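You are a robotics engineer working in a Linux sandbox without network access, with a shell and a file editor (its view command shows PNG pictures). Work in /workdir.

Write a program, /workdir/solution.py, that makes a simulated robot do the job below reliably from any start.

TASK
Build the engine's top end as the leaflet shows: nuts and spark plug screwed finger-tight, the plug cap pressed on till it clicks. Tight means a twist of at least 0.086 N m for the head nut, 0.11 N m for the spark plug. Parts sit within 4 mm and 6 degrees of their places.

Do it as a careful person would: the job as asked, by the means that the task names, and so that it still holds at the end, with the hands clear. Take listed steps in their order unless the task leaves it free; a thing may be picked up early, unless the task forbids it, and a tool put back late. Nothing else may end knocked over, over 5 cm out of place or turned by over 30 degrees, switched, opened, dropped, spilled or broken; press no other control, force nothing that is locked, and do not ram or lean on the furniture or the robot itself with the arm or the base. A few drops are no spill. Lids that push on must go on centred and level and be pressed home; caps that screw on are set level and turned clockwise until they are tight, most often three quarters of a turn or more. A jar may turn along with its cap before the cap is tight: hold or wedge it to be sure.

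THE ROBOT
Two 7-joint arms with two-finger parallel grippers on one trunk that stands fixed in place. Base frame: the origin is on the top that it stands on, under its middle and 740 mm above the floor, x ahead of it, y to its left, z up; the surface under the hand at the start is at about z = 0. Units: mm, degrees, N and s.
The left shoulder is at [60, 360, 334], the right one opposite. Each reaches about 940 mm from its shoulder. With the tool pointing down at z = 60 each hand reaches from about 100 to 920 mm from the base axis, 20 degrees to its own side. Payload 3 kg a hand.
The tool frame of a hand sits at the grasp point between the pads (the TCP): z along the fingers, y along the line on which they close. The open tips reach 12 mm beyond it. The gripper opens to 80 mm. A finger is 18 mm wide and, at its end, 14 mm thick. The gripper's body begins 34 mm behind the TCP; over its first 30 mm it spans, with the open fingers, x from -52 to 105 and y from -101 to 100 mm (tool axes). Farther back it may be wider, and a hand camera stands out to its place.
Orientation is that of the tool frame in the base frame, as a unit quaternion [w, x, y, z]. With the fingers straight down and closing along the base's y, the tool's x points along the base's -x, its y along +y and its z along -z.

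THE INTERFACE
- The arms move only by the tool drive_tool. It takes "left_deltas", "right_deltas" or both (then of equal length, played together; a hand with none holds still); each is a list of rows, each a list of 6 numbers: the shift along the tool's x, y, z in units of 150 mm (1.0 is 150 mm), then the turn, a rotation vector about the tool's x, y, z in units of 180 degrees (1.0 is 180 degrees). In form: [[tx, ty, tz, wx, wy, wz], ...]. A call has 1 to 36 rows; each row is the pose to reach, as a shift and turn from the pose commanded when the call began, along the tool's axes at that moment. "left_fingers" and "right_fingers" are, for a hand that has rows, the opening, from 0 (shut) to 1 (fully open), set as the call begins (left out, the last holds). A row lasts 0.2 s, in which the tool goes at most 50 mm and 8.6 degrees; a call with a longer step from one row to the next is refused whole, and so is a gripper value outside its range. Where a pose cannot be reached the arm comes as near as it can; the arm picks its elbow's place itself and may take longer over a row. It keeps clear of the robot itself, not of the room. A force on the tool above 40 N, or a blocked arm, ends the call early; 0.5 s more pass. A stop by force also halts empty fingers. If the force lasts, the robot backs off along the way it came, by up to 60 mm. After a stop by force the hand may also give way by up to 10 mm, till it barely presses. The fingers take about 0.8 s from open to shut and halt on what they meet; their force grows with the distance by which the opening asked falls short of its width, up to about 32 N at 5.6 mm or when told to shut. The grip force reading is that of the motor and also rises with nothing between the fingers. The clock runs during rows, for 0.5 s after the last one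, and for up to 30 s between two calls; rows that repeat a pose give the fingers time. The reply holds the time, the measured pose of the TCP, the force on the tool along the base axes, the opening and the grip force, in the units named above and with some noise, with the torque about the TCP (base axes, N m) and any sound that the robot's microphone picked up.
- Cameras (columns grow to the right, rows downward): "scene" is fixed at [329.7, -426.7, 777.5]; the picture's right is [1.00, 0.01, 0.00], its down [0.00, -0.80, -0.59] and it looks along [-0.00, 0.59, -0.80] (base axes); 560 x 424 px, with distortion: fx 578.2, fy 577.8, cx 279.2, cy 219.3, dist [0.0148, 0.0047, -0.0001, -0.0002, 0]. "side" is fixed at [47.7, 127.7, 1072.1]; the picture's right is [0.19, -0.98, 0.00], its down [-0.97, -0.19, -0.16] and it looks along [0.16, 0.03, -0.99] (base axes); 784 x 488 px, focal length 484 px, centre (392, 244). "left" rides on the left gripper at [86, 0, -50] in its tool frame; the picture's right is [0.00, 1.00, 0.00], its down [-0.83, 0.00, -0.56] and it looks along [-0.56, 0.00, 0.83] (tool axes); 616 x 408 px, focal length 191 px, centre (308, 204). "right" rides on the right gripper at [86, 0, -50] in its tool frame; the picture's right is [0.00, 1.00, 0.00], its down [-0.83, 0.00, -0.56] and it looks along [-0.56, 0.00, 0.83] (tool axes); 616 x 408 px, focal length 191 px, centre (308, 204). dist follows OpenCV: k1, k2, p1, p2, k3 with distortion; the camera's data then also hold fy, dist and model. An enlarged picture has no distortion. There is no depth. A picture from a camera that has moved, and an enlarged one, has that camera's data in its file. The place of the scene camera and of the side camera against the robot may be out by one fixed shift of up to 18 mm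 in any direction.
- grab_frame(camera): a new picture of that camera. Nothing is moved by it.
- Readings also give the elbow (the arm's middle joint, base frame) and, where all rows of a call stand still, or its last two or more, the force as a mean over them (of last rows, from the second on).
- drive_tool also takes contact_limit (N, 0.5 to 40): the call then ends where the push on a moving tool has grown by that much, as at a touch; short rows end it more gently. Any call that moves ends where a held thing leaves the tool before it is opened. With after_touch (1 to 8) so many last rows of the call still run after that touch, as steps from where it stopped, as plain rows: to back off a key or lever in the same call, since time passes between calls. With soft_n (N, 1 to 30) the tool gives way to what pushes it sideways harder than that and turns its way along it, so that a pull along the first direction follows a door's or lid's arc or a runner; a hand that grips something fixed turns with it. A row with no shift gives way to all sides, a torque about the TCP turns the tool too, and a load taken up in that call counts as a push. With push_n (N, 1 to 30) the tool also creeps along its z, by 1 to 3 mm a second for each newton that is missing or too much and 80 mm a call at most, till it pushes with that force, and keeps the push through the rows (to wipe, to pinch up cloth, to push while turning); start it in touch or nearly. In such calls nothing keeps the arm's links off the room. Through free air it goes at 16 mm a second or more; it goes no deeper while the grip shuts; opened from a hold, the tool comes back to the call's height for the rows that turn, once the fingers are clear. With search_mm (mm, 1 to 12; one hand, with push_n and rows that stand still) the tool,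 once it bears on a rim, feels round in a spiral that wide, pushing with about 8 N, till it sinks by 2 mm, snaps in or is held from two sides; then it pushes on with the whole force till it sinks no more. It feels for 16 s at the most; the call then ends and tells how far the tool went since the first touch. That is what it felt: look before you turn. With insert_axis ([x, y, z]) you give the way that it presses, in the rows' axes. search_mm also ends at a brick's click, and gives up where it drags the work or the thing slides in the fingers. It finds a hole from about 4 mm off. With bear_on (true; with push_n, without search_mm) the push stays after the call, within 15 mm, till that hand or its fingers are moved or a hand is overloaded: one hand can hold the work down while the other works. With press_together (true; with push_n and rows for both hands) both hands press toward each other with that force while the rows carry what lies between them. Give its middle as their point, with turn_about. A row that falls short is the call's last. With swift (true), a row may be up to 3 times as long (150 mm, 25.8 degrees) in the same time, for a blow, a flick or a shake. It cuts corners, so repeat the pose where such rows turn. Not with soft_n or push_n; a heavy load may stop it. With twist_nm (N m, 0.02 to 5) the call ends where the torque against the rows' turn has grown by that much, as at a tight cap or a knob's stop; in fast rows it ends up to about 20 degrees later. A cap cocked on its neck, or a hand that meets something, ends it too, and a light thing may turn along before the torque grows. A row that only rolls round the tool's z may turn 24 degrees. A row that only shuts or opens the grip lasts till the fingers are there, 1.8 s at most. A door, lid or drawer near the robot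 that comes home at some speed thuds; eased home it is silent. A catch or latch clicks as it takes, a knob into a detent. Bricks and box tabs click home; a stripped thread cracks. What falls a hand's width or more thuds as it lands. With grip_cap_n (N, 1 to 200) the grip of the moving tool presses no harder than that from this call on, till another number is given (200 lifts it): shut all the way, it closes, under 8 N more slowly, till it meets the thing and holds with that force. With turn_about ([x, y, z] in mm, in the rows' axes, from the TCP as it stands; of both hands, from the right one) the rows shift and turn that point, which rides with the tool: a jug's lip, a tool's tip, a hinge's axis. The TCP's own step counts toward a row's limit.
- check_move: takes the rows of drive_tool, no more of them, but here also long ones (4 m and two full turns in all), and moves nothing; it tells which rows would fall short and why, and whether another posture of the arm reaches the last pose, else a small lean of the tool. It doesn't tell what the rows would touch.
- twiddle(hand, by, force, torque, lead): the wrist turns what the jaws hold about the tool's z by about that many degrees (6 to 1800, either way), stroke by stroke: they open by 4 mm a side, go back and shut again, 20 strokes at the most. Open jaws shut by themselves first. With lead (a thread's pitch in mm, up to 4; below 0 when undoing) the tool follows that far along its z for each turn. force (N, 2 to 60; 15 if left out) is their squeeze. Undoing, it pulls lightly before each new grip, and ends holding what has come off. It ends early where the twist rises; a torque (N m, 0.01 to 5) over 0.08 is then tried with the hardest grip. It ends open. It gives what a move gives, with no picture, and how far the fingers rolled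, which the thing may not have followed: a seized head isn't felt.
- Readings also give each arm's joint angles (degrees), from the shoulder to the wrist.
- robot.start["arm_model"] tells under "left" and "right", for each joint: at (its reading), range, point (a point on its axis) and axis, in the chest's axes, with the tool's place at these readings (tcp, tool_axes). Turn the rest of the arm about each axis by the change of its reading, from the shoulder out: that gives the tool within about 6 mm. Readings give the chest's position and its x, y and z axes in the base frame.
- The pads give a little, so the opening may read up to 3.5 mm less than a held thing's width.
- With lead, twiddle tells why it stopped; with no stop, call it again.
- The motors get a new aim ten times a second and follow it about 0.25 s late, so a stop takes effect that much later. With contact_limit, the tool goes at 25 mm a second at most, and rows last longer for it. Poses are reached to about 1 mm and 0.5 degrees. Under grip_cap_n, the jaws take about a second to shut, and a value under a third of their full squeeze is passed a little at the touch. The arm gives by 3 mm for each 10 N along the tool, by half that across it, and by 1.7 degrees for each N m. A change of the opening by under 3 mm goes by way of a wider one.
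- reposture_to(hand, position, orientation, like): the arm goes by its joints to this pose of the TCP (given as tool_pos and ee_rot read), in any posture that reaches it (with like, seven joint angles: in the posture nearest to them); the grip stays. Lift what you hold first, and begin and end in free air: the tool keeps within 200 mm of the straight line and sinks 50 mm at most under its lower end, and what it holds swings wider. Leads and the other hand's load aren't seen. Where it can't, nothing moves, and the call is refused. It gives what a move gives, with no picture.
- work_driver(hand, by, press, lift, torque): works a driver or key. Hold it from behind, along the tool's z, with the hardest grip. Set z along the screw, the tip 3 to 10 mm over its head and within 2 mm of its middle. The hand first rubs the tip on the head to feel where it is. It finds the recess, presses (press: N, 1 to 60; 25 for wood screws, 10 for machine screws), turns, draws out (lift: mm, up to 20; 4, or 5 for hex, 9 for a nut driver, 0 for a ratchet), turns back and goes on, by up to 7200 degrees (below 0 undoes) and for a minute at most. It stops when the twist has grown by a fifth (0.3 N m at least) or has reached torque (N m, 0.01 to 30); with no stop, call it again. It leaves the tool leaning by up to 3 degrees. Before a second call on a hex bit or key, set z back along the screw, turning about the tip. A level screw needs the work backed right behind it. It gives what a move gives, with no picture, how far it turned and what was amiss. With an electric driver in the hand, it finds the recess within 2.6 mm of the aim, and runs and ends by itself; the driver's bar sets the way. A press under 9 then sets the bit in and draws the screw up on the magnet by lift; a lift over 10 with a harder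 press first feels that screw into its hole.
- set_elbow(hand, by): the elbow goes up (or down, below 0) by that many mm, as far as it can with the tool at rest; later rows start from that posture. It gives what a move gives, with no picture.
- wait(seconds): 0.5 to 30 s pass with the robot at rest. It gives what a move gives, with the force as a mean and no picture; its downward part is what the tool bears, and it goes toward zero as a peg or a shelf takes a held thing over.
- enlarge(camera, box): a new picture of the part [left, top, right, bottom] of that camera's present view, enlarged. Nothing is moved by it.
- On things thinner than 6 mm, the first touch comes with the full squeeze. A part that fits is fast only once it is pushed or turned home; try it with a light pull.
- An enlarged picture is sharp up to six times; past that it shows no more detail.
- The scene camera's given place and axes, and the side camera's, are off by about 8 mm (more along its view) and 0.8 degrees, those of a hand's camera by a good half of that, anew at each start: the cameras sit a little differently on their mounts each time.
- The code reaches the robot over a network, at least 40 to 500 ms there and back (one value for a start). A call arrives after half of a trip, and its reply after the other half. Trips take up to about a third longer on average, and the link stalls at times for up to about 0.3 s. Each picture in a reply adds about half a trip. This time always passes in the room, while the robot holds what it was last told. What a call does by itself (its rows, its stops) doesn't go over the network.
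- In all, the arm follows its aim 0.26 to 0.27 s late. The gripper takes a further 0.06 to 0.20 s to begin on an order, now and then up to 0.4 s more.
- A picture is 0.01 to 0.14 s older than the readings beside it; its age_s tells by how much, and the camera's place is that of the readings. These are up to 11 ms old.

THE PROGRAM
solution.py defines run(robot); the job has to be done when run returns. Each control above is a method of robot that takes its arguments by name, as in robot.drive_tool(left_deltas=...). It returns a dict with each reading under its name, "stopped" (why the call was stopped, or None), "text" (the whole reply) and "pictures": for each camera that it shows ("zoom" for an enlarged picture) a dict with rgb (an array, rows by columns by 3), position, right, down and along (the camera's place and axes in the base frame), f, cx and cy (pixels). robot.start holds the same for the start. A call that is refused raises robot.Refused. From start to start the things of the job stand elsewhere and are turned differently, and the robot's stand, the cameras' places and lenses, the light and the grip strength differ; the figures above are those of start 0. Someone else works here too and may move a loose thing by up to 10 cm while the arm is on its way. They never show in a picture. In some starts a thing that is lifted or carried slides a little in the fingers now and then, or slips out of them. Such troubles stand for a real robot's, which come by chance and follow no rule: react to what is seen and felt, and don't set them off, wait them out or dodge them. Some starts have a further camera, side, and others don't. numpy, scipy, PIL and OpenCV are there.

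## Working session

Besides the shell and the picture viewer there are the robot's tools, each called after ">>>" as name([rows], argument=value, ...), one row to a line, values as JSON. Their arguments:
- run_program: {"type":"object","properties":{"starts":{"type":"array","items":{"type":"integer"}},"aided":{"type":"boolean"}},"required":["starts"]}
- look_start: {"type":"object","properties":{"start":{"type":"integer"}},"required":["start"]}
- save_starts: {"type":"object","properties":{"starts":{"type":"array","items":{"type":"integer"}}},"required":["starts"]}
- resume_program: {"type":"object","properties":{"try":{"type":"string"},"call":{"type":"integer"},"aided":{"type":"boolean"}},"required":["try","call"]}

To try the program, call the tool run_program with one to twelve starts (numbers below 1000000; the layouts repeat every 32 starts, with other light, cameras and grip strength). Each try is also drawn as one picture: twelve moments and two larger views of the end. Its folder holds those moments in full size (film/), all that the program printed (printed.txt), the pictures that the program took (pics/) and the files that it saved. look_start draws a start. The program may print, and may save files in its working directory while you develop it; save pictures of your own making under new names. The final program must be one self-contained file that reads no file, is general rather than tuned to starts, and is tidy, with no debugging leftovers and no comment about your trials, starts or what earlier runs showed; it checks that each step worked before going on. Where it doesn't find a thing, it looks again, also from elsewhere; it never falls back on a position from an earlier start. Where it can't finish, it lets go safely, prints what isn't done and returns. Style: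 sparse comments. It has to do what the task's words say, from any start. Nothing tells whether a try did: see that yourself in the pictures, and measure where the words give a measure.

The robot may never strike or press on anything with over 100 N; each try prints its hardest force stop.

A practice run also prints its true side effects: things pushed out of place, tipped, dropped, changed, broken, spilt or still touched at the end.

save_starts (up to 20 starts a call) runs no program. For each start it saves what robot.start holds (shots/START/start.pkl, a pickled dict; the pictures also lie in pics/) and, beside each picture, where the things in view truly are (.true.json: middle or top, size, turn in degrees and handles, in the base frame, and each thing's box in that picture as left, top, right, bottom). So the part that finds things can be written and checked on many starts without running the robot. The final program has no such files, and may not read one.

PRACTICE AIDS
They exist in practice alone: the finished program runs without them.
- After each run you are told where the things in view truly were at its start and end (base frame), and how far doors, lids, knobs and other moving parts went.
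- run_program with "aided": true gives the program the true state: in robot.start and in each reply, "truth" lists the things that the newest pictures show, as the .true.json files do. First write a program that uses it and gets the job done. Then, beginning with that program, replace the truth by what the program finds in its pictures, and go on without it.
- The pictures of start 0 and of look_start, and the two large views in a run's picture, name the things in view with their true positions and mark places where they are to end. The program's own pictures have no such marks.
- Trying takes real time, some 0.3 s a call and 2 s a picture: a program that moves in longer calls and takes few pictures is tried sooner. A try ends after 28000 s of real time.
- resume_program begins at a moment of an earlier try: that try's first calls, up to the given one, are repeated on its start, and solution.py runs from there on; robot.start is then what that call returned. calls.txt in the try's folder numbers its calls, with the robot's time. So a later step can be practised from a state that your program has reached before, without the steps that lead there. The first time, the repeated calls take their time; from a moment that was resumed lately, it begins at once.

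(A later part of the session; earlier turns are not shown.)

```bash
cd /workdir && cat src/70_cell* src/75_find*
```

```text
SAFE_Z = 300.0
PICTURE = vec(616, 408)
FOCAL = 190.7


def hand_pose(p, yaw=0.0, lean=0.0):
    """The tool pointing down, with its camera on the side away from `yaw`; `lean` turns the camera to look down."""
    return Pose(p, turn(Z, yaw) @ turn(Y, lean) @ DOWN)


def view_pose(target, azimuth, elevation, distance, lean):
    """The tool's pose that puts its camera at this bearing from a target."""
    eye = target + distance * (turn(Z, azimuth) @ turn(Y, -elevation) @ X)
    R = hand_pose((0, 0, 0), azimuth + 180, lean).R
    return Pose(eye - R @ LENS.p, R)


class Cell:
    """The robot, and what it knows of the bench."""

    def __init__(self, robot):
        self.robot, self.state = robot, dict(robot.start)
        self.arms = [Arm(self, side) for side in ("left", "right")]
        self.arms[0].other, self.arms[1].other = self.arms[::-1]
        self.fixed = {"trunk": TRUNK, "bench": [Solid((-3000, 3000), (-3000, 3000), (-100, 0))]}
        self.things, self.lost = [], []
        self.engine = None
        self.ready = []
        self.wanted = [name for name in KINDS for _ in range({"dowel": 2, "nut": 4}.get(name, 1))]

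    def call(self, control, **arguments):
        try:
            reply = getattr(self.robot, control)(**arguments)
        except self.robot.Refused as refusal:
            raise Failed(f"{control} was refused: {refusal}") from None
        self.state.update(reply)
        return reply

    def solids(self, skip=()):
        return ([s for name, group in self.fixed.items() if name not in skip for s in group]
                + [s for thing in self.things if thing not in skip for s in thing.solids()])

    @contextlib.contextmanager
    def supposing(self, things, solids=()):
        """Lets plans be tried as if just these loose things, and some more solids, were there."""
        real = self.things, self.fixed
        self.things, self.fixed = things, dict(self.fixed, supposed=list(solids))
        try:
            yield
        finally:
            self.things, self.fixed = real

    def furnish(self, engine, doubt=0.0):
        """Sets out the fixed things of the work place round the engine stand."""
        self.engine = engine
        far = 2000
        self.fixed.update({name: [s.within(engine) for s in group] for name, group in {
            "engine": CASE, "holder": HOLDER, "rack": RACK,
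            "walls": [Solid((-far, far), (410 - doubt, far), (0, far)), Solid((405 - doubt, far), (-far, far), (0, far))],
            "next job": [Solid((-130, 130), (-600, -420), (0, 32)), Solid((-130, 400), (-far, -580), (0, 260)),
                         Solid((165, 400), (-far, -450), (0, 265))]}.items()})

    def picture(self, camera, box=None, tiles=1):
        """A camera's picture, or a part of it enlarged and put together from tiles."""
        if box is None:
            return self.call("grab_frame", camera=camera)["pictures"][camera]
        xs, ys = np.linspace(box[:2], box[2:], tiles + 1).T.tolist()
        parts = [[self.call("enlarge", camera=camera, box=[xs[i], ys[j], xs[i + 1], ys[j + 1]])["pictures"]["zoom"]
                  for i in range(tiles)] for j in range(tiles)]
        return dict(parts[0][0], rgb=np.vstack([np.hstack([part["rgb"] for part in row]) for row in parts]))

    def look(self, arm, target=None, size=None, tiles=1):
        """A view from a hand's camera; with a target, enlarged to show `size` mm round it."""
        box = None
        if target is not None:
            seen = (arm.pose @ LENS @ arm.mount).local(target)
            half = PICTURE / 2 / np.clip(PICTURE[1] * seen[2] ** 2 / (FOCAL * size * norm(seen)), 1.01, 6)
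            middle = np.clip(PICTURE / 2 + FOCAL * seen[:2] / seen[2], half, PICTURE - half)
            box = np.r_[middle - half, middle + half]
        robot = [s.within(a.pose) for a in self.arms for s in HAND[:2] + fingers(a.opening)]
        robot += arm.base + arm.links()[:-5] + arm.other.base + arm.other.links() + [s.within(arm.other.pose) for s in HAND[2:]]
        return View(self.picture(arm.side, box, tiles), arm.mount).behind(robot)

    def screened(self, view, skip=()):
        return view.behind(self.solids(("bench", "walls", "unseen", *skip)))

    def in_sight(self, eye, points, extra=(), skip=()):
        bodies = [block(s) for s in self.solids(("bench", "walls", "unseen", *skip)) + list(extra)]
        return 1 - np.any([b.hides(points, eye) for b in bodies], 0).mean()

    def make_way(self, arm, postures):
        """Takes the other arm to rest if it stands near any of these postures."""
        other = arm.other
        mine = np.vstack([arm.chain.balls(postures).reshape(-1, 3)] + [p.at(HAND_HULL[::4]) for p in arm.chain.tool(postures)])
        radii = np.r_[np.tile(arm.chain.radii, len(postures)), np.zeros(len(postures) * len(HAND_HULL[::4]))]

        def room(q):
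            theirs = np.vstack([other.chain.balls(q)[0], other.chain.tool(q)[0].at(HAND_HULL[::4])])
            sizes = np.r_[other.chain.radii, np.full(len(HAND_HULL[::4]), 25)]
            return (norm(mine[:, None] - theirs, axis=-1) - radii[:, None] - sizes).min()

        if room(other.q) > 60:
            return
        rests = np.array([(a, b, 0, c, 0, 180 - c - b, a) for a in range(-100, 101, 20) for b, c in ((-50, 145), (-45, 100), (-50, 50), (-10, 110))])
        rests = rests[other.link_gap(rests) > 20]
        rests = rests[other.hand_gap(other.chain.tool(rests), HAND_HULL) > 30]
        best = max([other.q, *rests], key=lambda q: min(room(q), 100) - 0.08 * norm(q - other.q))
        if norm(best - other.q) > 3:
            self.rise(other)
            other.travel(best)

    def rise(self, arm):
        """Lifts the hand straight up, as far toward a safe height as it is free to go."""
        shell = np.vstack([HAND_HULL, arm.load])
        now = arm.pose
        links, hand = min(8, arm.link_gap(arm.q[None], False)[0] - 2), min(4, arm.hand_gap([now], shell, (), False)[0] - 1)
        for height in np.arange(SAFE_Z - now.p[2], 10, -45):
            poses = [now + Z * h for h in np.arange(height, 0, -20)]
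            path = arm.follow(arm.q, [now, poses[0]])
            if path is not None and arm.link_gap(path[1:], False).min() > links and arm.hand_gap(poses, shell, (), False).min() > hand:
                arm.move(poses[0], 40)
                return

    def plan(self, arm, poses, load=np.zeros((0, 3))):
        """How to come to the first pose from above, so as to go on straight through the others: (cost, posture) or None."""
        shell = np.vstack([HAND_HULL, load])
        first = poses[0]
        for height in [*np.arange(SAFE_Z - first.p[2], 10, -45), 0]:
            above = [first + Z * h for h in np.arange(height, 0, -20)]
            if above and arm.hand_gap(above, shell, with_other=False).min() < 6:
                continue
            found = arm.posture(above[:1] + poses, with_other=False)
            if found:
                return found[1] + 0.1 * (SAFE_Z - first.p[2] - height), found[0]
            if arm.posture(poses, with_other=False) is None:
                return None
        return None

    def go(self, arm, poses):
        """Brings the hand to the first of some poses that it is then to pass."""
        path = arm.follow(arm.q, [arm.pose] + poses) if norm(arm.pose.p - poses[0].p) < 130 else None
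        if path is not None and norm(rotvec(arm.pose.R.T @ poses[0].R)) < 100:
            between = [arm.pose.toward(poses[0], k) for k in np.linspace(0.1, 0.9, 9)]
            shell = np.vstack([HAND_SKIN, finger_skin(arm.opening, 10), arm.load])
            if arm.link_gap(path, False).min() > 14 and arm.hand_gap(between, shell, with_other=False).min() > 6:
                self.make_way(arm, path[::2])
                return arm.reach(poses[0])
        plan = self.plan(arm, poses, arm.load)
        if plan is None:
            raise Failed(f"the {arm.side} arm does not reach {poses[0].p.round()}")
        path = arm.follow(plan[1], arm.chain.tool(plan[1]) + poses)
        self.rise(arm)
        self.make_way(arm, np.vstack([np.linspace(arm.q, plan[1], 6), plan[1] if path is None else path[::2]]))
        arm.travel(plan[1])
        arm.reach(poses[0], 12)

    def go_look(self, arm, target, bearings, skip=()):
        """Goes to the best of some (azimuth, elevation, distance, cost) from which a target is in sight, if there is one."""
        choices = []
        shell = np.vstack([HAND_HULL, finger_skin(arm.opening, 30)])
        around = target + 9 * np.vstack([np.eye(3), -np.eye(3)[:2]])
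        for azimuth, elevation, distance, cost in sorted(bearings, key=lambda b: b[3]):
            if len(choices) > 24:
                break
            for lean in (0, 15, 30):
                pose = view_pose(target, azimuth, elevation, distance, lean)
                off = elevation - 55.8 - lean
                if abs(off + 2) > 34 or arm.hand_gap([pose], shell, with_other=False)[0] < 25:
                    continue
                found = arm.posture([pose], with_other=False, need=20)
                if found:
                    choices.append((found[1] + cost + 0.9 * abs(off - 10), len(choices), pose))
        poses = (pose for _, _, pose in sorted(choices) if self.in_sight((pose @ LENS).p, around, arm.base + arm.other.base, skip) > 0.7)
        for pose in itertools.islice(poses, 3):
            with contextlib.suppress(Failed):
                self.go(arm, [pose])
                return True
        return False

    def close_view(self, target, size, elevation, avoid, skip=()):
        """A close view of a place from a side that is not among those to avoid, and is added to them: (arm, view)."""
        for arm in sorted(self.ready, key=lambda a: norm(a.pose.p - target)):
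            bearings = [(arm.pose.yaw + a, elevation + e, r, abs(a) / 2 + 3 * e + r / 5)
                        for a in range(-180, 180, 20) for e in (0, 10, 20) for r in (200, 260)
                        if all(abs(wrap(arm.pose.yaw + a - other)) > 60 for other in avoid)]
            if self.go_look(arm, target, bearings, skip):
                avoid.append(np.degrees(np.arctan2(*((arm.pose @ LENS).p - target)[1::-1])))
                return arm, self.look(arm, target + 10 * Z, size)
        return None, None


BENCH = (-310, 250), (-440, 400)
SURE, CLOSE, LIKELY, DOUBTFUL = 0.75, 0.62, 0.55, 0.42
LOOKOUTS = [[(-100, 170), (-100, -200), (70, 170), (70, -200)], [(-200, -20), (140, 0), (-40, 300), (-40, -330)],
            [(-230, 270), (150, 300), (-230, -330), (150, -330)]]


def find_engine(cell):
    """The crankcase's rough pose, from whichever camera shows it."""
    rests = [upright((0, 0, 0), yaw) for yaw in range(0, 360, 10)]
    cameras = [c for c in ("scene", "left", "side", "right") if c in cell.robot.start["pictures"]]
    for arm in [None] + cell.arms:
        if arm:
            cell.go(arm, [hand_pose((330, 0.7 * arm.shoulder[1], 480), 0, 20)])
        for camera in [arm.side, "scene"] if arm else cameras:
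            wide, found = View(cell.picture(camera)), [(0, None)]
            for pose in sweep(ENGINE, wide, rests, grid((100, 650), (-700, 800), 8), 8, 3):
                middle, size = pose.at((0, -25, 90)), vec(*wide.rgb.shape[1::-1])
                half = size / 2 * np.clip(290 * wide.scale(middle) / size[1], 1 / 6, 0.9)
                centre = np.clip(wide.project(middle), half, size - half)
                view = View(cell.picture(camera, np.r_[centre - half, centre + half]))
                pose = nudged(pose, adjust(ENGINE, [view], lambda x, _: nudged(pose, x), (10, 10, 10, 1, 1, 5), (4, 2, 1, 0.7)))
                found.append((match(ENGINE, [view], [pose], 0.7)[0] * view.shows(pose.at(ENGINE.points)).mean(), pose))
            score, pose = max(found, key=lambda f: f[0])
            log("engine", camera, [round(f[0], 2) for f in found], pose and pose.p)
            if score > 0.22:
                return upright(pose.p * vec(1, 1, 0), pose.yaw)
    raise Failed("the crankcase was not found")


def calibrate(cell, arm):
    """Finds how a camera truly sits on its hand, and the engine's exact pose, from views all round it."""
    engine, views, target = cell.engine, [], cell.engine.at((0, -25, 100))
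    near = np.degrees(np.arctan2(*(arm.shoulder - target)[1::-1]))
    for azimuth, elevation in ((near - 75, 55), (near - 30, 88), (near, 50), (near + 75, 55), (near + 140, 70)):
        if cell.go_look(arm, target, [(azimuth + d, elevation + e, r, 2 * abs(d) + 2 * abs(e) + abs(r - 280) / 2)
                                      for d in (0, -20, 20, -40, 40) for e in (0, -15, 15) for r in (280, 360)], ("engine",)):
            views.append(cell.look(arm, target, 240))
    if len(views) < 3:
        return False

    def place(x, view):
        return view.pose @ (view.given @ nudged(Pose(), x[:6])).inv @ nudged(engine, np.r_[x[6:9], 0, 0, x[9]])

    def misses(x):
        return np.concatenate([x / spread] + [(v.project(place(x, v).at(corners)) - uv).ravel() / 8 for v, uv in zip(views, seen)])

    spread = vec(6, 6, 8, 0.7, 0.7, 0.7, 25, 25, 0.7, 2)
    corners = square(25, 55, 0, y=-30)
    corners = np.vstack([corners, corners * 0.5 + 200 * Z])
    seen = [view.project((engine + register(view, ENGINE, engine, 55)[0]).at(corners)) for view in views]
    x = least_squares(misses, np.zeros(10), loss="soft_l1").x
    x = adjust(ENGINE, views, place, spread, (2.5, 1.5, 0.8, 0.4, 0.25, 0.25), x)
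    arm.mount = nudged(Pose(), x[:6])
    arm.engine = nudged(engine, np.r_[x[6:9], 0, 0, x[9]])
    log("calibrated", x, np.array([match(ENGINE, [v], [place(x, v)], 0.3)[0] for v in views]))
    return sum(match(ENGINE, [v], [place(x, v)], 0.3)[0] > 0.28 for v in views) >= 3


def prepare(cell):
    """Finds the engine and makes the hands' cameras ready."""
    cell.fixed["unseen"] = [Solid((0, 2000), (-2000, 2000), (0, 280))]
    engine = find_engine(cell)
    cell.furnish(engine, 35)
    cell.fixed["unseen"] = [Solid(*BENCH, (0, 75), 0, engine),
                            Solid((-340, 340), (0, 300), (0, 310), 0, engine @ upright((90, 0, 0), -90) @ SHEET)]
    for arm in sorted(cell.arms, key=lambda a: norm(a.shoulder - engine.p)):
        for _ in range(2 if norm((arm.shoulder - engine.p)[:2]) < 850 else 0):
            if calibrate(cell, arm):
                cell.ready.append(arm)
                cell.furnish(cell.ready[0].engine)
                break
    if not cell.ready:
        raise Failed("the crankcase could not be measured")


class Finder:
    """Finds the parts in the hands' pictures and keeps the cell's list of things up to date."""

    def __init__(self, cell):
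        self.cell = cell
        self.sights, self.examined, self.missed = [], [], []

    def spots(self, kind, area, anywhere):
        """The free places in an area of the engine's frame where a part could lie, at the height of what bears it."""
        flat = grid(*area, kind.grain)
        shelves = [CASE[0], HOLDER[0]] + RACK[1:] * (kind.shape is GASKET) + HOLDER[1:] * anywhere
        spots = self.cell.engine.at(np.vstack([flat] + [flat[s.distance(flat + Z) < 0] + s.bounds[2, 1] * Z for s in shelves]))
        solids = self.cell.solids(("bench", "unseen")) + [s.grown(-8) for a in self.cell.arms for s in a.base[1:]]
        return spots[gap(solids, (spots + Z * min(kind.top / 2, 5))[:, None], most=5) > 0.5]

    @staticmethod
    def score(kind, views, pose, known=False):
        """How surely a part shows at a pose, from 0 to about 1; each view may be out by a little."""
        total, count = 0.0, 0.15 if known else 0.3
        for view in views:
            shown = view.edges(kind.shape, pose)[2].sum() / kind.shape.seen_from(pose.local(view.pose.p))[2].sum()
            if shown > 0.25:
                shift, fit = register(view, kind.shape, pose, doubt=0.8)
                likely = known or kind.looks(view, pose + shift, kind.shape)
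                total, count = total + shown * fit * (1 if likely else 0.4), count + shown
        return total / count / kind.usual

    @staticmethod
    def promise(kind, views, pose):
        """A quick, rough score of a pose in all the views that show it."""
        fits = [match(kind.shape, [view], [pose], 0.6 * kind.grain)[0] * (1 if kind.looks(view, pose, kind.shape) else 0.6)
                for view in views if view.shows(pose.at([kind.middle]))[0]]
        return sum(fits) / (len(fits) + 0.3)

    @staticmethod
    def fit(kind, views, pose, coarse, fine=0.8):
        """The pose near this one that fits the views best."""
        level = pose.tilt < 1
        spin = 8 if kind.period or not level else 0.02
        for width in (coarse, fine):
            pivot, start = pose.at(kind.middle), pose
            spread = (3, 3, 0.2, 0.02, 0.02, spin) if level else (3, 3, 1, 3, 3, spin)
            x = adjust(kind.shape, views, lambda x, _: nudged(start, x, pivot), spread, (width, width / 2))
            pose = nudged(start, x, pivot)
        if kind.period < 360:
            return pose
        return max((pose, pose @ upright((0, 0, 0), 180)), key=lambda p: sum(
            (match(kind.shape, [v], [p], 0.8)[0] - 0.15) * v.edges(kind.shape, p)[2].sum() for v in views))

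    def candidates(self, kind, views, area, fallen=False):
        """Likely places of a kind of part in an area, as (score, thing)."""
        spots, found = self.spots(kind, area, fallen), []
        views = [self.cell.screened(view) for view in views]
        for view in views:
            poses = sweep(kind.shape, view, kind.fallen if fallen else kind.standing, spots, kind.grain, 8 if kind.size > 80 else 25)
            for pose in sorted(poses, key=lambda p: -self.promise(kind, views, p))[:self.missing(kind) + 2]:
                if all(norm(pose.at(kind.middle) - thing.middle) > 2 * kind.grain + 3 or score < SURE for score, thing in found):
                    pose = self.fit(kind, views, pose, kind.grain)
                    found.append((self.score(kind, views, pose), Thing(kind, pose)))
            if sum(score > 0.9 for score, _ in found) >= self.missing(kind):
                break
        return found

    def missing(self, kind):
        return self.cell.wanted.count(kind.name) - sum(thing.kind is kind for thing in self.cell.things)

    def is_new(self, thing):
        core = thing.pose.at(thing.kind.middle + 0.5 * (thing.kind.skin - thing.kind.middle))
        return self.missing(thing.kind) > 0 and gap([s for other in self.cell.things for s in other.solids()], core) > 0

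    def trust(self, thing, close=False):
        """A factor that falls each time that such a thing was reached for or, unless seen close, looked for there in vain."""
        vain = self.missed + ([] if close else self.examined)
        return 0.75 ** sum(t.kind is thing.kind and norm(t.middle - thing.middle) < thing.kind.size / 2 + 5 for t in vain)

    def accept(self, found, least):
        for score, thing in sorted(found, key=lambda f: -f[0]):
            if score > least and self.is_new(thing):
                log("found", thing.kind.name, score, self.cell.engine.local(thing.middle), thing.pose.tilt, setattr(thing, "score", score))
                self.cell.things.append(thing)

    def examine(self, thing):
        """Looks closely, from two sides, at a doubtful sighting and takes in what is really there."""
        cell, sides = self.cell, []
        looks = [cell.close_view(thing.middle, thing.kind.size + 80, 55, sides, ("holder",)) for _ in range(2)]
        views = [view for arm, view in looks if arm]
        area = cell.engine.local(thing.middle)[:2, None] + vec(-1, 1) * (thing.kind.size / 2 + 10)
        found = self.candidates(thing.kind, views, area) + self.candidates(thing.kind, views, area, True)
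        log("examined", thing.kind.name, cell.engine.local(thing.middle), len(views), [(t.kind.name, round(s, 2), round(t.pose.tilt)) for s, t in sorted(found, key=lambda f: -f[0])[:4]])
        self.accept([(score * self.trust(t, True), t) for score, t in found], CLOSE)
        if self.is_new(thing):
            self.examined.append(thing)

    def detect(self, views, area, kinds):
        """Adds the missing parts that stand plainly in these views, large ones first, and examines doubtful signs of some kinds."""
        found = []
        for fallen, kind in itertools.product((False, True), sorted(KINDS.values(), key=lambda k: -k.size)):
            if self.missing(kind) > 0 and (kind in kinds or not fallen):
                found += self.candidates(kind, views, area, fallen)
                self.accept([(score * self.trust(thing), thing) for score, thing in found if thing.pose.tilt < 1], SURE)
                self.follow_up(found, kinds, LIKELY)
        self.follow_up(found, kinds, DOUBTFUL)

    def follow_up(self, found, kinds, least):
        for score, thing in sorted(found, key=lambda f: -f[0]):
            if thing.kind in kinds and score * self.trust(thing) > least and self.is_new(thing):
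                found.remove((score, thing))
                self.examine(thing)

    def find_leaflet(self):
        """Finds the leaflet on its stand, which the arms have to keep clear of."""
        cell = self.cell
        target, rests = cell.engine.at((276, 0, 133)), [upright((0, 0, 0), cell.engine.yaw + a) for a in np.arange(-112, -67, 2)]
        views, spots = [], cell.engine.at(grid((110, 290), (-190, 190), 6))
        for azimuth in (180, 140, 220):
            bearings = [(cell.engine.yaw + azimuth + a, e, r, 2 * abs(a) + abs(e - 50) + abs(r - 430) / 2)
                        for a in (0, -15, 15) for e in (40, 50, 60, 70) for r in (380, 430, 480)]
            arm = next((arm for arm in cell.ready if cell.go_look(arm, target, bearings)), None)
            if arm:
                views.append(cell.screened(cell.look(arm)))
                poses = [nudged(pose, adjust(LEAFLET, views, lambda x, _: nudged(pose, x), (15, 15, 0.5, 0.3, 0.3, 3), (8, 4, 2, 1)))
                         for pose in sweep(LEAFLET, views[-1], rests, spots, 8, 4)]
                fits = [match(LEAFLET, views, [pose], 1)[0] for pose in poses]
                log("leaflet", np.array(fits), [cell.engine.local(p.p) for p in poses])
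                if max(fits, default=0) > 0.4:
                    note(views[-1], "LEAFLET", poses[np.argmax(fits)])
                    cell.fixed["leaflet"] = [Solid((-220, 220), (-3, 160), (-20, 308), 0, poses[np.argmax(fits)] @ SHEET)]
                    return
        cell.fixed["leaflet"] = [Solid((-340, 340), (0, 300), (0, 310), 0, cell.engine @ upright((150, 0, 0), -90) @ SHEET)]

    def overlook(self, target, size, distance):
        """A view of a place from above and from a new side, as a list that is empty if no hand gets there."""
        used = [unit(eye - target) for place, eye in self.sights if norm(place - target) < 40]
        bearings = [(a, e, distance + d, 4 * (90 - e) + abs(d) + 250 * sum(u @ turn(Z, a) @ turn(Y, -e) @ X > 0.95 for u in used))
                    for a in range(0, 360, 30) for e in (90, 80, 65) for d in (0, 50, -50)]
        for arm in sorted(self.cell.ready, key=lambda a: norm(a.shoulder - target)):
            if self.cell.go_look(arm, target, bearings, self.cell.things + ["engine", "holder", "rack", *KINDS]):
                self.sights.append((target, (arm.pose @ LENS).p))
                return [self.cell.look(arm, target, size, 2)]
        return []

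    def survey(self, kinds=tuple(KINDS.values()), rounds=2):
        """Looks over the whole bench, and again from elsewhere while one of these kinds is missing."""
        for lookouts in LOOKOUTS[:rounds]:
            self.detect([view for x, y in lookouts for view in self.overlook(self.cell.engine.at((x, y, 0)), 520, 430)], BENCH, kinds)
            if not any(self.missing(kind) for kind in kinds):
                break
        self.cell.fixed.pop("unseen", None)

    def search(self, kind, around=None, views=()):
        """Looks for a missing part: first round a place, then everywhere."""
        count = self.missing(kind)
        if around is not None:
            area = self.cell.engine.local(around)[:2, None] + (-135, 135)
            self.accept([(score * self.trust(thing), thing) for score, thing in self.candidates(kind, views, area)], SURE)
            for _ in range(2):
                if self.missing(kind) == count:
                    self.detect(self.overlook(around * vec(1, 1, 0), 300, 300), area, [kind])
        if self.missing(kind) == count:
            self.survey([kind], len(LOOKOUTS))

    def confirm(self, thing, views, reach=0.0):
        """Corrects a thing's pose from close views, the newest first, and tells whether it is still there."""
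        kind, views = thing.kind, [self.cell.screened(view, (thing,)) for view in views]
        poses = [thing.pose]
        if reach:
            spots = thing.pose.p + grid((-reach, reach), (-reach, reach), kind.grain / 2)
            poses += sweep(kind.shape, views[0], [Pose((0, 0, 0), thing.pose.R)], spots, kind.grain / 2)
        poses = [self.fit(kind, views, pose, kind.grain / 2 if reach else 0.8, 0.3) for pose in poses]
        scores = [self.score(kind, views[:1], pose, True) for pose in poses]
        log("confirm", kind.name, np.array(scores), poses[np.argmax(scores)].p - thing.pose.p)
        note(views[0], kind.name, poses[np.argmax(scores)])
        if max(scores) < (LIKELY if reach else DOUBTFUL):
            self.missed.append(thing)
            return False
        thing.pose = poses[np.argmax(scores)]
        return True
```

```bash
cd /workdir && cat src/55_parts* src/60_view* src/95_run*
```

```text
STUDS = [(-23.0, 23.0), (23.0, -23.0), (-23.0, -23.0), (23.0, 23.0)]
DECK, STUD_TOP, POCKET_TOP, POCKET_Y = 100.0, 201.0, 78.0, -85.0
FINS = [(4.4, 21.5, 10.5), (4.4, -21.5, 10.5), (13.3, 0, 32), (23, 0, 15.5), (31.3, 0, 32), (38.3, 0, 30.5), (45.7, 0, 25.5)]
SIDEWAYS = Pose((0, 0, 0), turn(Y, 90))

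ENGINE = Shape(
    [Body(square(59.8, 90, 0, 0, y=-24.9), 5.8, (1, 0, 0.5)),
     Body(square(27, 33, 6, 5, y=-79), POCKET_TOP, (1, 0.3, 0.3)),
     Body(square(34, 34, 86, 6), DECK, (1, 0, 0)),
     rod(45, -34, 34, (0, 0, 0), frame=Pose((0, 0, 50)) @ SIDEWAYS),
     rod(7.5, -64, 64, (0, 0, 0), frame=Pose((0, 0, 50)) @ SIDEWAYS),
     rod(19.8, DECK, 134, (0, 1, 0))] + [rod(3.4, DECK, STUD_TOP, (2, 1, 0), x, y) for x, y in STUDS],
    [(square(10.5, 15.5, POCKET_TOP, y=POCKET_Y), 2, Z)] + [hole(5.3, DECK, x, y) for x, y in STUDS[::2]], 2.0)
REED = Shape([Body(square(15, 3, 0), square(15, 9.6, 20), (0, 0.5, 0.5)), Body(square(15, 9.6, 20), 25, (0, 0.5, 0)),
              Body(square(23, 18, 25, 7), 30, (1, 0.5, 1)), rod(12.5, 30, 49.5, (1, 1, 0.3))], [hole(8, 50)])
DOWEL = Shape([rod(5, 0, 16)], [hole(4, 16)], 0.6)
GASKET = Shape([Body(square(31.5, 31.5, 0, 5), 1.5, (1, 0, 0.5))],
               [hole(21.3, 1.5)] + [hole(5.3, 1.5, x, y) for x, y in STUDS], 1.5)
BARREL = Shape([Body(square(49, 33, 14, 10), 66, (1, 0.2, 0)), Body(square(33, 33, 0, 5), 14, (0, 0, 0)),
                rod(14, 33, 57, (1, 0.7, 0), frame=Pose((0, 0, 28), turn(X, 90)))],
               [(square(30.5, 30.5, 66, 5), 1, Z), hole(20, 66)] + [hole(5.2, 66, x, y, 1.5) for x, y in STUDS], 1.5)
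HEAD = Shape([Body(square(48.5, 33, 0, 11), 5, (0.3, 0, 0.5)), Body(square(46, 31, 5, 8), 23.5, (0, 0, 0))],
             [hole(11.3, 24), hole(7.3, 24)] + [hole(r, 24, x, y) for x, y in STUDS for r in (4.3, 7.2)]
             + [(square(1, half, 24, x=s * x, y=y), 0.5, Z) for s in (-1, 1) for x, y, half in FINS], 1.0)
NUT = Shape([rod(7.3, 0.5, 1.4, (0.5, 0, 1)), rod(6.3, 1.2, 18, (1.5, 0.4, 0), sides=6)], [hole(4.2, 18, weight=1.5)], 0.7)
PLUG = Shape([rod(6.7, 0, 11.5, (0, 0.7, 0.4)), rod(9.3, 11.5, 22.4, (0, 0.7, 0.5)), rod(10, 22.4, 31.6, (1, 0.4, 0.2), sides=6),
              rod(8.1, 31.6, 33, (0.7, 0, 0)), rod(5.8, 33, 58, (0, 1, 0.5)), cone(5.8, 58, 5.1, 63.6, (0, 1, 0)),
              rod(2.7, 63.6, 72.2, (2, 0.7, 0))])
CAP = Shape([rod(10.4, 0, 9, (0.5, 1, 1)), cone(10.4, 9, 9.2, 12, (0, 1, 0)), rod(9.2, 12, 43.5, (0.5, 1, 0)),
             cone(9.2, 43.5, 6.0, 49, (1, 1, 0))], [hole(3.5, 49, weight=1.5)])
LEANS = {PLUG: [(X, 23), (Y, 23), (X, 90)], DOWEL: [(X, 90)], GASKET: [(X, 17)]}
GASKET_FACE = ring(25.5, 1.5)
SHEET = Pose((0, 0, 0), turn(X, -28.7))
LEAFLET = Shape([Body(square(210, 0.5, 0), 301, frame=SHEET)], step=5)


class Hold:
    """Where a part may be gripped: about a point, at some turns of the hand, with the tool offset along its own axes."""

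    def __init__(self, point, width, yaws=range(0, 360, 10), penalty=0.0, offset=(0, 0, 0)):
        self.point, self.width, self.yaws, self.penalty, self.offset = point, width, yaws, penalty, offset


def fingertips(heights, width, yaws=range(0, 360, 10)):
    """Holds by the very ends of the fingers, for a part in a tight place."""
    return [Hold((0, 0, z), width, yaws, 6 * abs(x) + 3 * abs(z - heights[0]), (x, 0, -8)) for z in heights for x in (0, 5, -5)]


class Kind:
    """A kind of part. Its edges match by about `usual`; it is the same after a turn of `period` (0: any turn)."""

    def __init__(self, name, shape, usual, solids, period, holds, scant_holds=(), looks=lambda view, pose, shape: True):
        self.name, self.shape, self.solids, self.period = name, shape, solids, period
        self.usual, self.looks, self.holds, self.scant_holds = usual, looks, holds, scant_holds
        self.top = max(s.bounds[2, 1] for s in solids)
        self.skin = np.vstack([s.skin(16) for s in solids])
        self.middle = vec(0, 0, self.top / 2)
        self.size = 2 * norm(self.skin - self.middle, axis=1).max()
        self.corners = np.vstack([body.corners for body in shape.bodies])
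        self.grain = float(np.clip(self.size / 25, 1.5, 4))

    def laid(self, R):
        """The pose of this orientation with the middle over the origin and the lowest point on it."""
        return Pose(np.r_[-(R @ self.middle)[:2], -(self.corners @ R[2]).min()], R)

    def spun(self, R, period):
        step = np.degrees(4 * self.grain / self.size)
        return [self.laid(turn(Z, a) @ R) for a in np.linspace(0, period, int(period / step) + 1, endpoint=False)]

    def standing(self):
        return self.spun(np.eye(3), self.period)

    def fallen(self):
        """The poses in which it leans on something or lies on the other faces of its hull."""
        hull = ConvexHull(self.corners)
        downs = [turn(axis, tilt) @ -Z for axis, tilt in [(X, 0), *LEANS.get(self.shape, ())]]
        for face, plane in zip(hull.simplices, hull.equations) if self.shape not in LEANS else ():
            shares = np.linalg.lstsq((self.corners[face] - self.middle).T, plane[:3], rcond=None)[0]
            twins = turn(Z, np.arange(0, 360, self.period if self.period > 60 else 5)) @ plane[:3]
            if shares.min() > -1e-6 and (twins @ np.array(downs).T).max() < 0.98:
                downs.append(plane[:3])
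        return [pose for down in downs[1:] for pose in self.spun(aligning(down, -Z), self.period if down[2] > 0.99 else 360)]


def shiny(view, pose, shape):
    """Whether the light varies along a part's edges as it does on bare metal."""
    colours = view.colours(pose.at(shape.seen_from(pose.local(view.pose.p), 150)[0]))
    return len(colours) > 5 and np.ptp(np.percentile(np.sqrt(colours.mean(1)), (10, 95))) > 1.6


def tinted(spots, low, high, least=0):
    """A test of how much redder than green a part is at some spots, those in glare left out."""
    def test(view, pose, _):
        r, g, _ = view.colours(pose.at(spots)).T
        redness = ((r - g) / (r + g))[np.maximum(r, g) < 248]
        return np.sum((low < redness) & (redness < high)) >= 0.4 * max(len(redness), least)
    return test


def colourless(spots):
    """A test of whether a part is black, grey or white at some spots."""
    def test(view, pose, _):
        colours = view.colours(pose.at(spots))
        return np.sum(colours.min(1) > 0.68 * colours.max(1)) >= 0.6 * len(colours)
    return test


def gasket(name, low, high):
    return Kind(name, GASKET, 0.55, [Solid((-31.5, 31.5), (-31.5, 31.5), (0, 1.5), 5)], 90,
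                [Hold(turn(Z, a) @ (x, 0, z), 63, (a, a + 180), penalty) for a in (0, 90)
                 for x, z, penalty in ((0, 9, 0), (0, 11, 10), (2, 11, 10), (-2, 11, 10), (28, 9, 60), (-28, 9, 60),
                                       (0, 13.5, 250), (7, 13.5, 255), (-7, 13.5, 255), (13, 13.5, 260), (-13, 13.5, 260))],
                looks=tinted(GASKET_FACE, low, high))


KINDS = {k.name: k for k in (
    Kind("reed valve", REED, 0.39, [Solid((-23, 23), (-18, 18), (0, 30), 7), post(12.5, 30, 50)], 180, [Hold((0, 0, 47), 25)],
         fingertips((45, 38), 25), colourless(np.vstack([square(19, 14, 28), ring(8, 42, sides=4)]))),
    Kind("dowel", DOWEL, 0.37, [post(5, 0, 16)], 0, [Hold((0, 0, 16), 10), Hold((0, 0, 15), 10, penalty=70, offset=(0, 0, -6.5))],
         fingertips((13, 9), 10), shiny),
    gasket("base gasket", -1, -0.08),
    Kind("barrel", BARREL, 0.47, [Solid((-49, 49), (-33, 33), (0, 66), 10), Solid((-14, 14), (-57, -33), (14, 42))], 360,
         [Hold((x, 0, 68), 66, (0, 180), 4 * abs(x)) for x in (0, 12, -12, 24, -24)]
         + [Hold((x, 0, 70), 29, (90, 270), 150) for x in (34.5, -34.5)]),
    gasket("head gasket", 0.01, 1),
    Kind("head", HEAD, 0.42, [Solid((-49, 49), (-33, 33), (0, 24), 10)], 180,
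         [Hold((x, 0, z), 66, (0, 180), 2.5 * abs(x) + 5 * (z - 17)) for x in (0, 16, -16, 32, -32) for z in (17, 27)]),
    Kind("nut", NUT, 0.44, [post(7.5, 0, 18)], 60,
         [Hold((0, 0, z), 13, range(a, a + 360, 60), 3 * abs(a) + 8 * (z - 17)) for a in (0, 10, -10, 20, -20) for z in (17, 23)],
         fingertips((15, 10), 14), shiny),
    Kind("spark plug", PLUG, 0.34, [post(12, 0, 33), post(6, 33, 73)], 60, [Hold((0, 0, 49), 12), Hold((0, 0, 62), 12, penalty=60)],
         fingertips((57, 40), 12) + fingertips((68,), 7), colourless(np.linspace(26 * Z, 58 * Z, 9))),
    Kind("plug cap", CAP, 0.47, [post(10.5, 0, 49)], 0, [Hold((0, 0, 40), 19), Hold((0, 0, 48), 19, penalty=40)],
         fingertips((40, 20), 19), tinted(np.linspace(10 * Z, 40 * Z, 9), 0.25, 1)))}
CASE = [Solid((-60, 60), (-115, 65), (0, 6)), Solid((-27, 27), (-112, -40), (0, POCKET_TOP), 5),
        Solid((-34, 34), (-34, 34), (0, DECK), 5), post(20, DECK, 136)]
CASE += [post(r, -h, h).within(Pose((0, 0, 50)) @ SIDEWAYS) for r, h in ((45, 37), (18, 45), (8, 65))]
CASE += [post(3.5, DECK, STUD_TOP, x, y) for x, y in STUDS] + [post(7, 0, 12, x, y) for x in (-49, 49) for y in (-104, 54)]
HOLDER = [Solid((40, 90), (-310, -179), (0, 6)), Solid((40, 90), (-254, -179), (0, 32)), Solid((40, 90), (-310, -285), (0, 32)),
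          Solid((40, 54), (-310, -179), (0, 32)), Solid((76, 90), (-310, -179), (0, 32))]
RACK = [Solid((-97, -53), (105, 286), (0, 4)), Solid((-91, -59), (106, 285), (0, 18))]


class Thing:
    def __init__(self, kind, pose):
        self.kind, self.pose = kind, pose

    @property
    def middle(self):
        return self.pose.at(self.kind.middle)

    def solids(self):
        return [s.within(self.pose) for s in self.kind.solids]


def sample(image, uv):
    flat = uv.reshape(-1, 2).astype(np.float32)
    rows = np.pad(flat, ((0, -len(flat) % 4096 + 4096), (0, 0))).reshape(-1, 4096, 2)
    found = cv2.remap(image, rows, None, cv2.INTER_LINEAR, borderValue=(128,) * 4)
    return found.reshape(-1, image.shape[2])[:len(flat)].reshape(*uv.shape[:-1], -1)


def packed(field):
    return np.clip(64 * field + 128.5, 0, 255).astype(np.uint8)


def unpacked(field):
    return (field - np.float32(128)) / 64


def doubled(normals):
    x, y = normals[..., 0], normals[..., 1]
    return np.stack([x * x - y * y, 2 * x * y], -1)


def edge_field(image):
    """Thin ridges on a picture's sharp edges, near 1 whatever their contrast, as cosine and sine of twice their normal."""
    xx = yy = xy = soft = 0
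    for channel in cv2.split(image):
        smooth = cv2.GaussianBlur(np.sqrt(channel + np.float32(4)), (0, 0), 0.8)
        gx, gy = cv2.Scharr(smooth, -1, 1, 0) / 32, cv2.Scharr(smooth, -1, 0, 1) / 32
        xx, yy, xy = xx + gx * gx, yy + gy * gy, xy + gx * gy
        soft = soft + cv2.GaussianBlur(gx, (0, 0), 3) ** 2 + cv2.GaussianBlur(gy, (0, 0), 3) ** 2
    sharp = np.maximum(np.sqrt(xx + yy) - np.sqrt(soft), 0) ** 2
    floor = np.float32(0.01 + 4 * np.percentile(sharp[::3, ::3], 60))
    return np.dstack([xx - yy, 2 * xy]) * (sharp / (xx + yy + 1e-6) / (cv2.dilate(sharp, np.ones((3, 3))) + floor))[..., None]


def by_direction(normals, weights):
    """Shares out the weights of edge points among six directions."""
    return weights[..., None] * (normals @ (turn(Z, np.arange(0, 180, 30)) @ X)[:, :2].T) ** 4


def all_round(sums, weights):
    """One score from the sums of edges by direction, in which the weakest counts for half: a mere line scores low."""
    total = weights.sum(-1, keepdims=True) + 1e-6
    return (sums.sum(-1) / total[..., 0] + (sums / (weights + 0.004 * total)).min(-1)) / 2


class View:
    """A picture, the pose of its camera, and the bodies that stand in its way."""

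    def __init__(self, picture, mount=Pose()):
        axes = np.array([picture["right"], picture["down"], picture["along"]]).T
        self.given = Pose(picture["position"], Rotation.from_matrix(axes).as_matrix())
        self.pose = self.given @ mount
        self.rgb, self.f = picture["rgb"], float(picture["f"])
        self.centre = np.float32([picture["cx"] - 0.5, picture["cy"] - 0.5])
        self.screens, self.fields = [], {}

    def behind(self, solids):
        """The same view with more things in its way."""
        corners = np.c_[(vec(*self.rgb.shape[1::-1]) * ((0, 0), (1, 0), (1, 1), (0, 1)) - self.centre) / self.f, np.ones(4)]
        inward = unit(np.cross(corners, np.roll(corners, -1, 0)))
        other = copy.copy(self)
        other.screens = self.screens + [block(s) for s in solids if (inward @ self.pose.local(s.pose.p)).min() > -norm(s.half)]
        return other

    def pixels(self, seen):
        return self.centre + self.f * seen[..., :2] / np.maximum(seen[..., 2:], 1e-3)

    def project(self, points):
        return self.pixels(self.pose.local(points))

    def scale(self, point):
        return self.f / max(self.pose.local(point)[2], 20)

    def shows(self, points, border=2):
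        uv = self.project(points)
        ok = (uv > border).all(1) & (uv < vec(*self.rgb.shape[1::-1]) - 1 - border).all(1)
        for body in self.screens:
            ok[ok] = ~body.hides(points[ok], self.pose.p)
        return ok

    def colours(self, points):
        return sample(self.rgb, self.project(points))[self.shows(points)] + 3.0 if len(points) else np.zeros((0, 3))

    def field(self, blur=0.0):
        level = round(2 * np.log2(blur)) if blur > 0.7 else None
        if not self.fields:
            self.fields[None] = packed(edge_field(self.rgb))
        if level not in self.fields:
            sigma = 2 ** (level / 2)
            gain = np.float32(np.hypot(1, sigma / 0.9) ** 0.8)
            self.fields[level] = packed(gain * cv2.GaussianBlur(unpacked(self.fields[None]), (0, 0), sigma))
        return self.fields[level]

    def edges(self, shape, pose):
        points, tangents, weights = shape.seen_from(pose.local(self.pose.p))
        keep = self.shows(pose.at(points))
        return points[keep], tangents[keep], weights[keep]

    def trace(self, points, tangents):
        """Where edge points (camera frame) show, their normals there, and how much they are foreshortened."""
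        uv = self.pixels(points)
        along = (self.pixels(points + 0.1 * tangents) - uv) * points[..., 2:] / (0.1 * self.f)
        length = np.maximum(norm(along, axis=-1), 1e-6)
        return uv, along[..., ::-1] * vec(1, -1) / length[..., None], length

    def response(self, uv, normals, blur=0.0):
        return dot(unpacked(sample(self.field(blur), uv)), doubled(normals))


def match(shape, views, poses, blur):
    """How well the shape's edges show, 0 to 1, at each of some poses that lie near the first."""
    R, p = np.array([x.R for x in poses]), np.array([x.p for x in poses])
    sums, counts = np.zeros((2, len(poses), 6))
    for view in views:
        points, tangents, weights = view.edges(shape, poses[0])
        if len(points) < 8:
            continue
        thin = slice(None, None, len(points) * len(poses) // 60000 + 1)
        rot = (view.pose.R.T @ R).transpose(0, 2, 1)
        uv, normals, length = view.trace(points[thin] @ rot + view.pose.local(p)[:, None], tangents[thin] @ rot)
        shares = by_direction(normals, weights[thin] * length * thin.step)
        sums += np.einsum("np,npd->nd", np.minimum(view.response(uv, normals, blur * view.scale(poses[0].p)), 1), shares)
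        counts += shares.sum(1)
    return all_round(sums, counts)


def scan(shape, view, rests, spots, blur):
    """The match of the shape in each of some poses about the origin, moved to each of some spots near one another."""
    middle = spots.mean(0)
    shifts = np.float32((spots - middle) @ view.pose.R).T[:, :, None]
    field = view.field(blur * view.scale(middle))
    scores = np.zeros((len(rests), len(spots)))
    for k, rest in enumerate(rests):
        seen = view.pose.inv @ (rest + middle)
        points, tangents, weights = shape.seen_from(seen.inv.p, 130)
        _, normals, length = view.trace(seen.at(points), tangents @ seen.R.T)
        x, y, z = np.float32(seen.at(points)).T[:, None] + shifts
        u, v = view.centre[0] + view.f * x / z, view.centre[1] + view.f * y / z
        found = unpacked(cv2.remap(field, u, v, cv2.INTER_LINEAR, borderValue=(128, 128)))
        shares = by_direction(normals, weights * length)
        wanted = np.float32(doubled(normals)[:, :, None] * shares[:, None]).reshape(-1, 6)
        scores[k] = all_round(found.reshape(len(spots), -1) @ wanted, shares.sum(0))
    return scores


def sweep(shape, view, rests, spots, grain, count=1):
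    """The poses, best first and apart from one another, that match best among all rests at all spots."""
    middle = rests[0].at(shape.points.mean(0))
    scores, chosen = np.zeros(len(spots)), np.zeros(len(spots), int)
    patches = (spots[:, :2] - spots[:, :2].min(0, initial=1e4)) // min(125, 60 * grain) @ (1, 1000)
    for patch in np.unique(patches):
        near = np.flatnonzero(patches == patch)
        near = near[view.shows(spots[near] + middle)]
        if len(near):
            table = scan(shape, view, rests, spots[near], grain / 2)
            scores[near], chosen[near] = table.max(0), table.argmax(0)
    found = []
    while len(found) < count and scores.max(initial=0) > 0.08:
        k = scores.argmax()
        found.append(rests[chosen[k]] + spots[k])
        scores[norm(spots - spots[k], axis=1) < 6 * grain] = 0
    return found


def grid(xs, ys, step):
    return np.stack(np.meshgrid(np.arange(*xs, step), np.arange(*ys, step), 0.0), -1).reshape(-1, 3)


def register(view, shape, pose, reach=0, doubt=30.0):
    """The shift across the line of sight that lays a shape on its picture, and how well it then fits."""
    across = aligning(Z, unit(pose.p - view.pose.p))[:, :2]
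    x = np.zeros(2)
    if reach:
        shifts = grid((-reach, reach), (-reach, reach), 1.5)[:, :2]
        x = shifts[scan(shape, view, [Pose((0, 0, 0), pose.R)], pose.p + shifts @ across.T, 1.2).argmax()]
    x = adjust(shape, [view], lambda x, _: pose + across @ x, (doubt, doubt), (1.0, 0.5, 0.25), x)
    return across @ x, match(shape, [view], [pose + across @ x], 0.3)[0]


def adjust(shape, views, place, spread, widths, start=None):
    """Moves the parameters of place(x, view), the shape's pose as that view takes it, till the edges fit.

    `spread` is how far each parameter is expected to be from zero; `widths` (mm) narrow down the search for edges.
    """
    spread = np.array(spread, float)
    x = np.zeros(len(spread)) if start is None else np.array(start, float)
    for width in widths:
        rates, profiles, weights = [], [], []
        offsets = np.linspace(-4 * width, 4 * width, 33)
        for view in views:
            pose = place(x, view)
            points, tangents, w = view.edges(shape, pose)
            if len(points) < 8:
                continue
            seen = view.pose.inv @ pose
            uv, normals, length = view.trace(seen.at(points), tangents @ seen.R.T)
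            scale = view.f / seen.at(points)[:, 2]
            moved = [view.project(place(x + 0.01 * e, view).at(points)) - uv for e in np.eye(len(x))]
            rates.append(100 * dot(np.array(moved), normals).T / scale[:, None])
            line = uv[:, None] + normals[:, None] * np.multiply.outer(scale, offsets)[..., None]
            profiles.append(np.maximum(view.response(line, normals[:, None], width * scale.mean() / 5), 0) ** 2)
            weights.append(w * length)
        if not rates:
            break
        J, profile, w = np.vstack(rates), np.vstack(profiles), np.concatenate(weights)
        step = np.zeros(len(x))
        for _ in range(15):
            pull = profile * np.exp(-0.5 * ((offsets - (J @ step)[:, None]) / width) ** 2)
            mass = pull.sum(1)
            trust = w * mass / (mass + 0.4 / width) / (6 * width ** 2)
            target = pull @ offsets / (mass + 1e-9)
            step = np.linalg.solve((J.T * trust) @ J + np.diag(spread ** -2), J.T @ (trust * target) - x / spread ** 2)
        x = x + step
    return x


def rim_scores(view, poses):
    """How plainly the top rim of a dowel breaks the even stripes of its stud, at each of some poses along the stud."""
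    azimuth = np.degrees(np.arctan2(*(view.pose.p - poses[0].p)[1::-1]))
    arc = turn(Z, azimuth + np.linspace(-60, 60, 15)) @ (4.6 * X) + 16 * Z
    points = np.array([pose.p + arc + Z * np.arange(-1, 1.1, 0.5)[:, None, None] for pose in poses])
    light = np.sqrt(sample(view.rgb, view.project(points)).mean(-1) + 4)
    steps = abs(light[:, 2:] - light[:, :-2]).mean((1, 2))
    return steps / (np.median(steps) + 0.1) / 5


def edge_scores(kind, view, poses):
    """Each of some poses, eased by a little to where the part's edges show best, and its score; over 1 is a sighting."""
    spins = np.arange(0, 60, 7.5) if kind.period == 60 else (0, -1.5, 1.5) if kind.period else (0,)
    play = [0 * Z, *grid((-1, 1.1), (-1, 1.1), 0.5)]
    sets = [[pose @ upright((0, 0, 0), spin) + shift for spin in spins for shift in play] for pose in poses]
    table = np.array([match(kind.shape, [view], near, 0.5) for near in sets]) / kind.usual
    return [near[k] for near, k in zip(sets, table.argmax(1))], table.max(1) / 0.58


def nudged(pose, x, pivot=None):
    """A pose shifted by x[:3] and turned by x[3:] about a point, both in the axes that it is given in."""
    pivot, R = pose.p if pivot is None else pivot, turn(x[3:6])
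    return Pose(pivot + R @ (pose.p - pivot) + x[:3], R @ pose.R)


def run(robot):
    job = Job(robot)
    try:
        prepare(job.cell)
        job.finder.find_leaflet()
        job.finder.survey()
        job.build()
    except Failed as trouble:
        print(f"Stopped: {trouble}.")
    finally:
        job.finish()
    left = [seat.kind.name for seat in LEAFLET_STEPS[len(job.built):]]
    print(f"Not done: {', '.join(left)}." if left else "The top end is built.")
```

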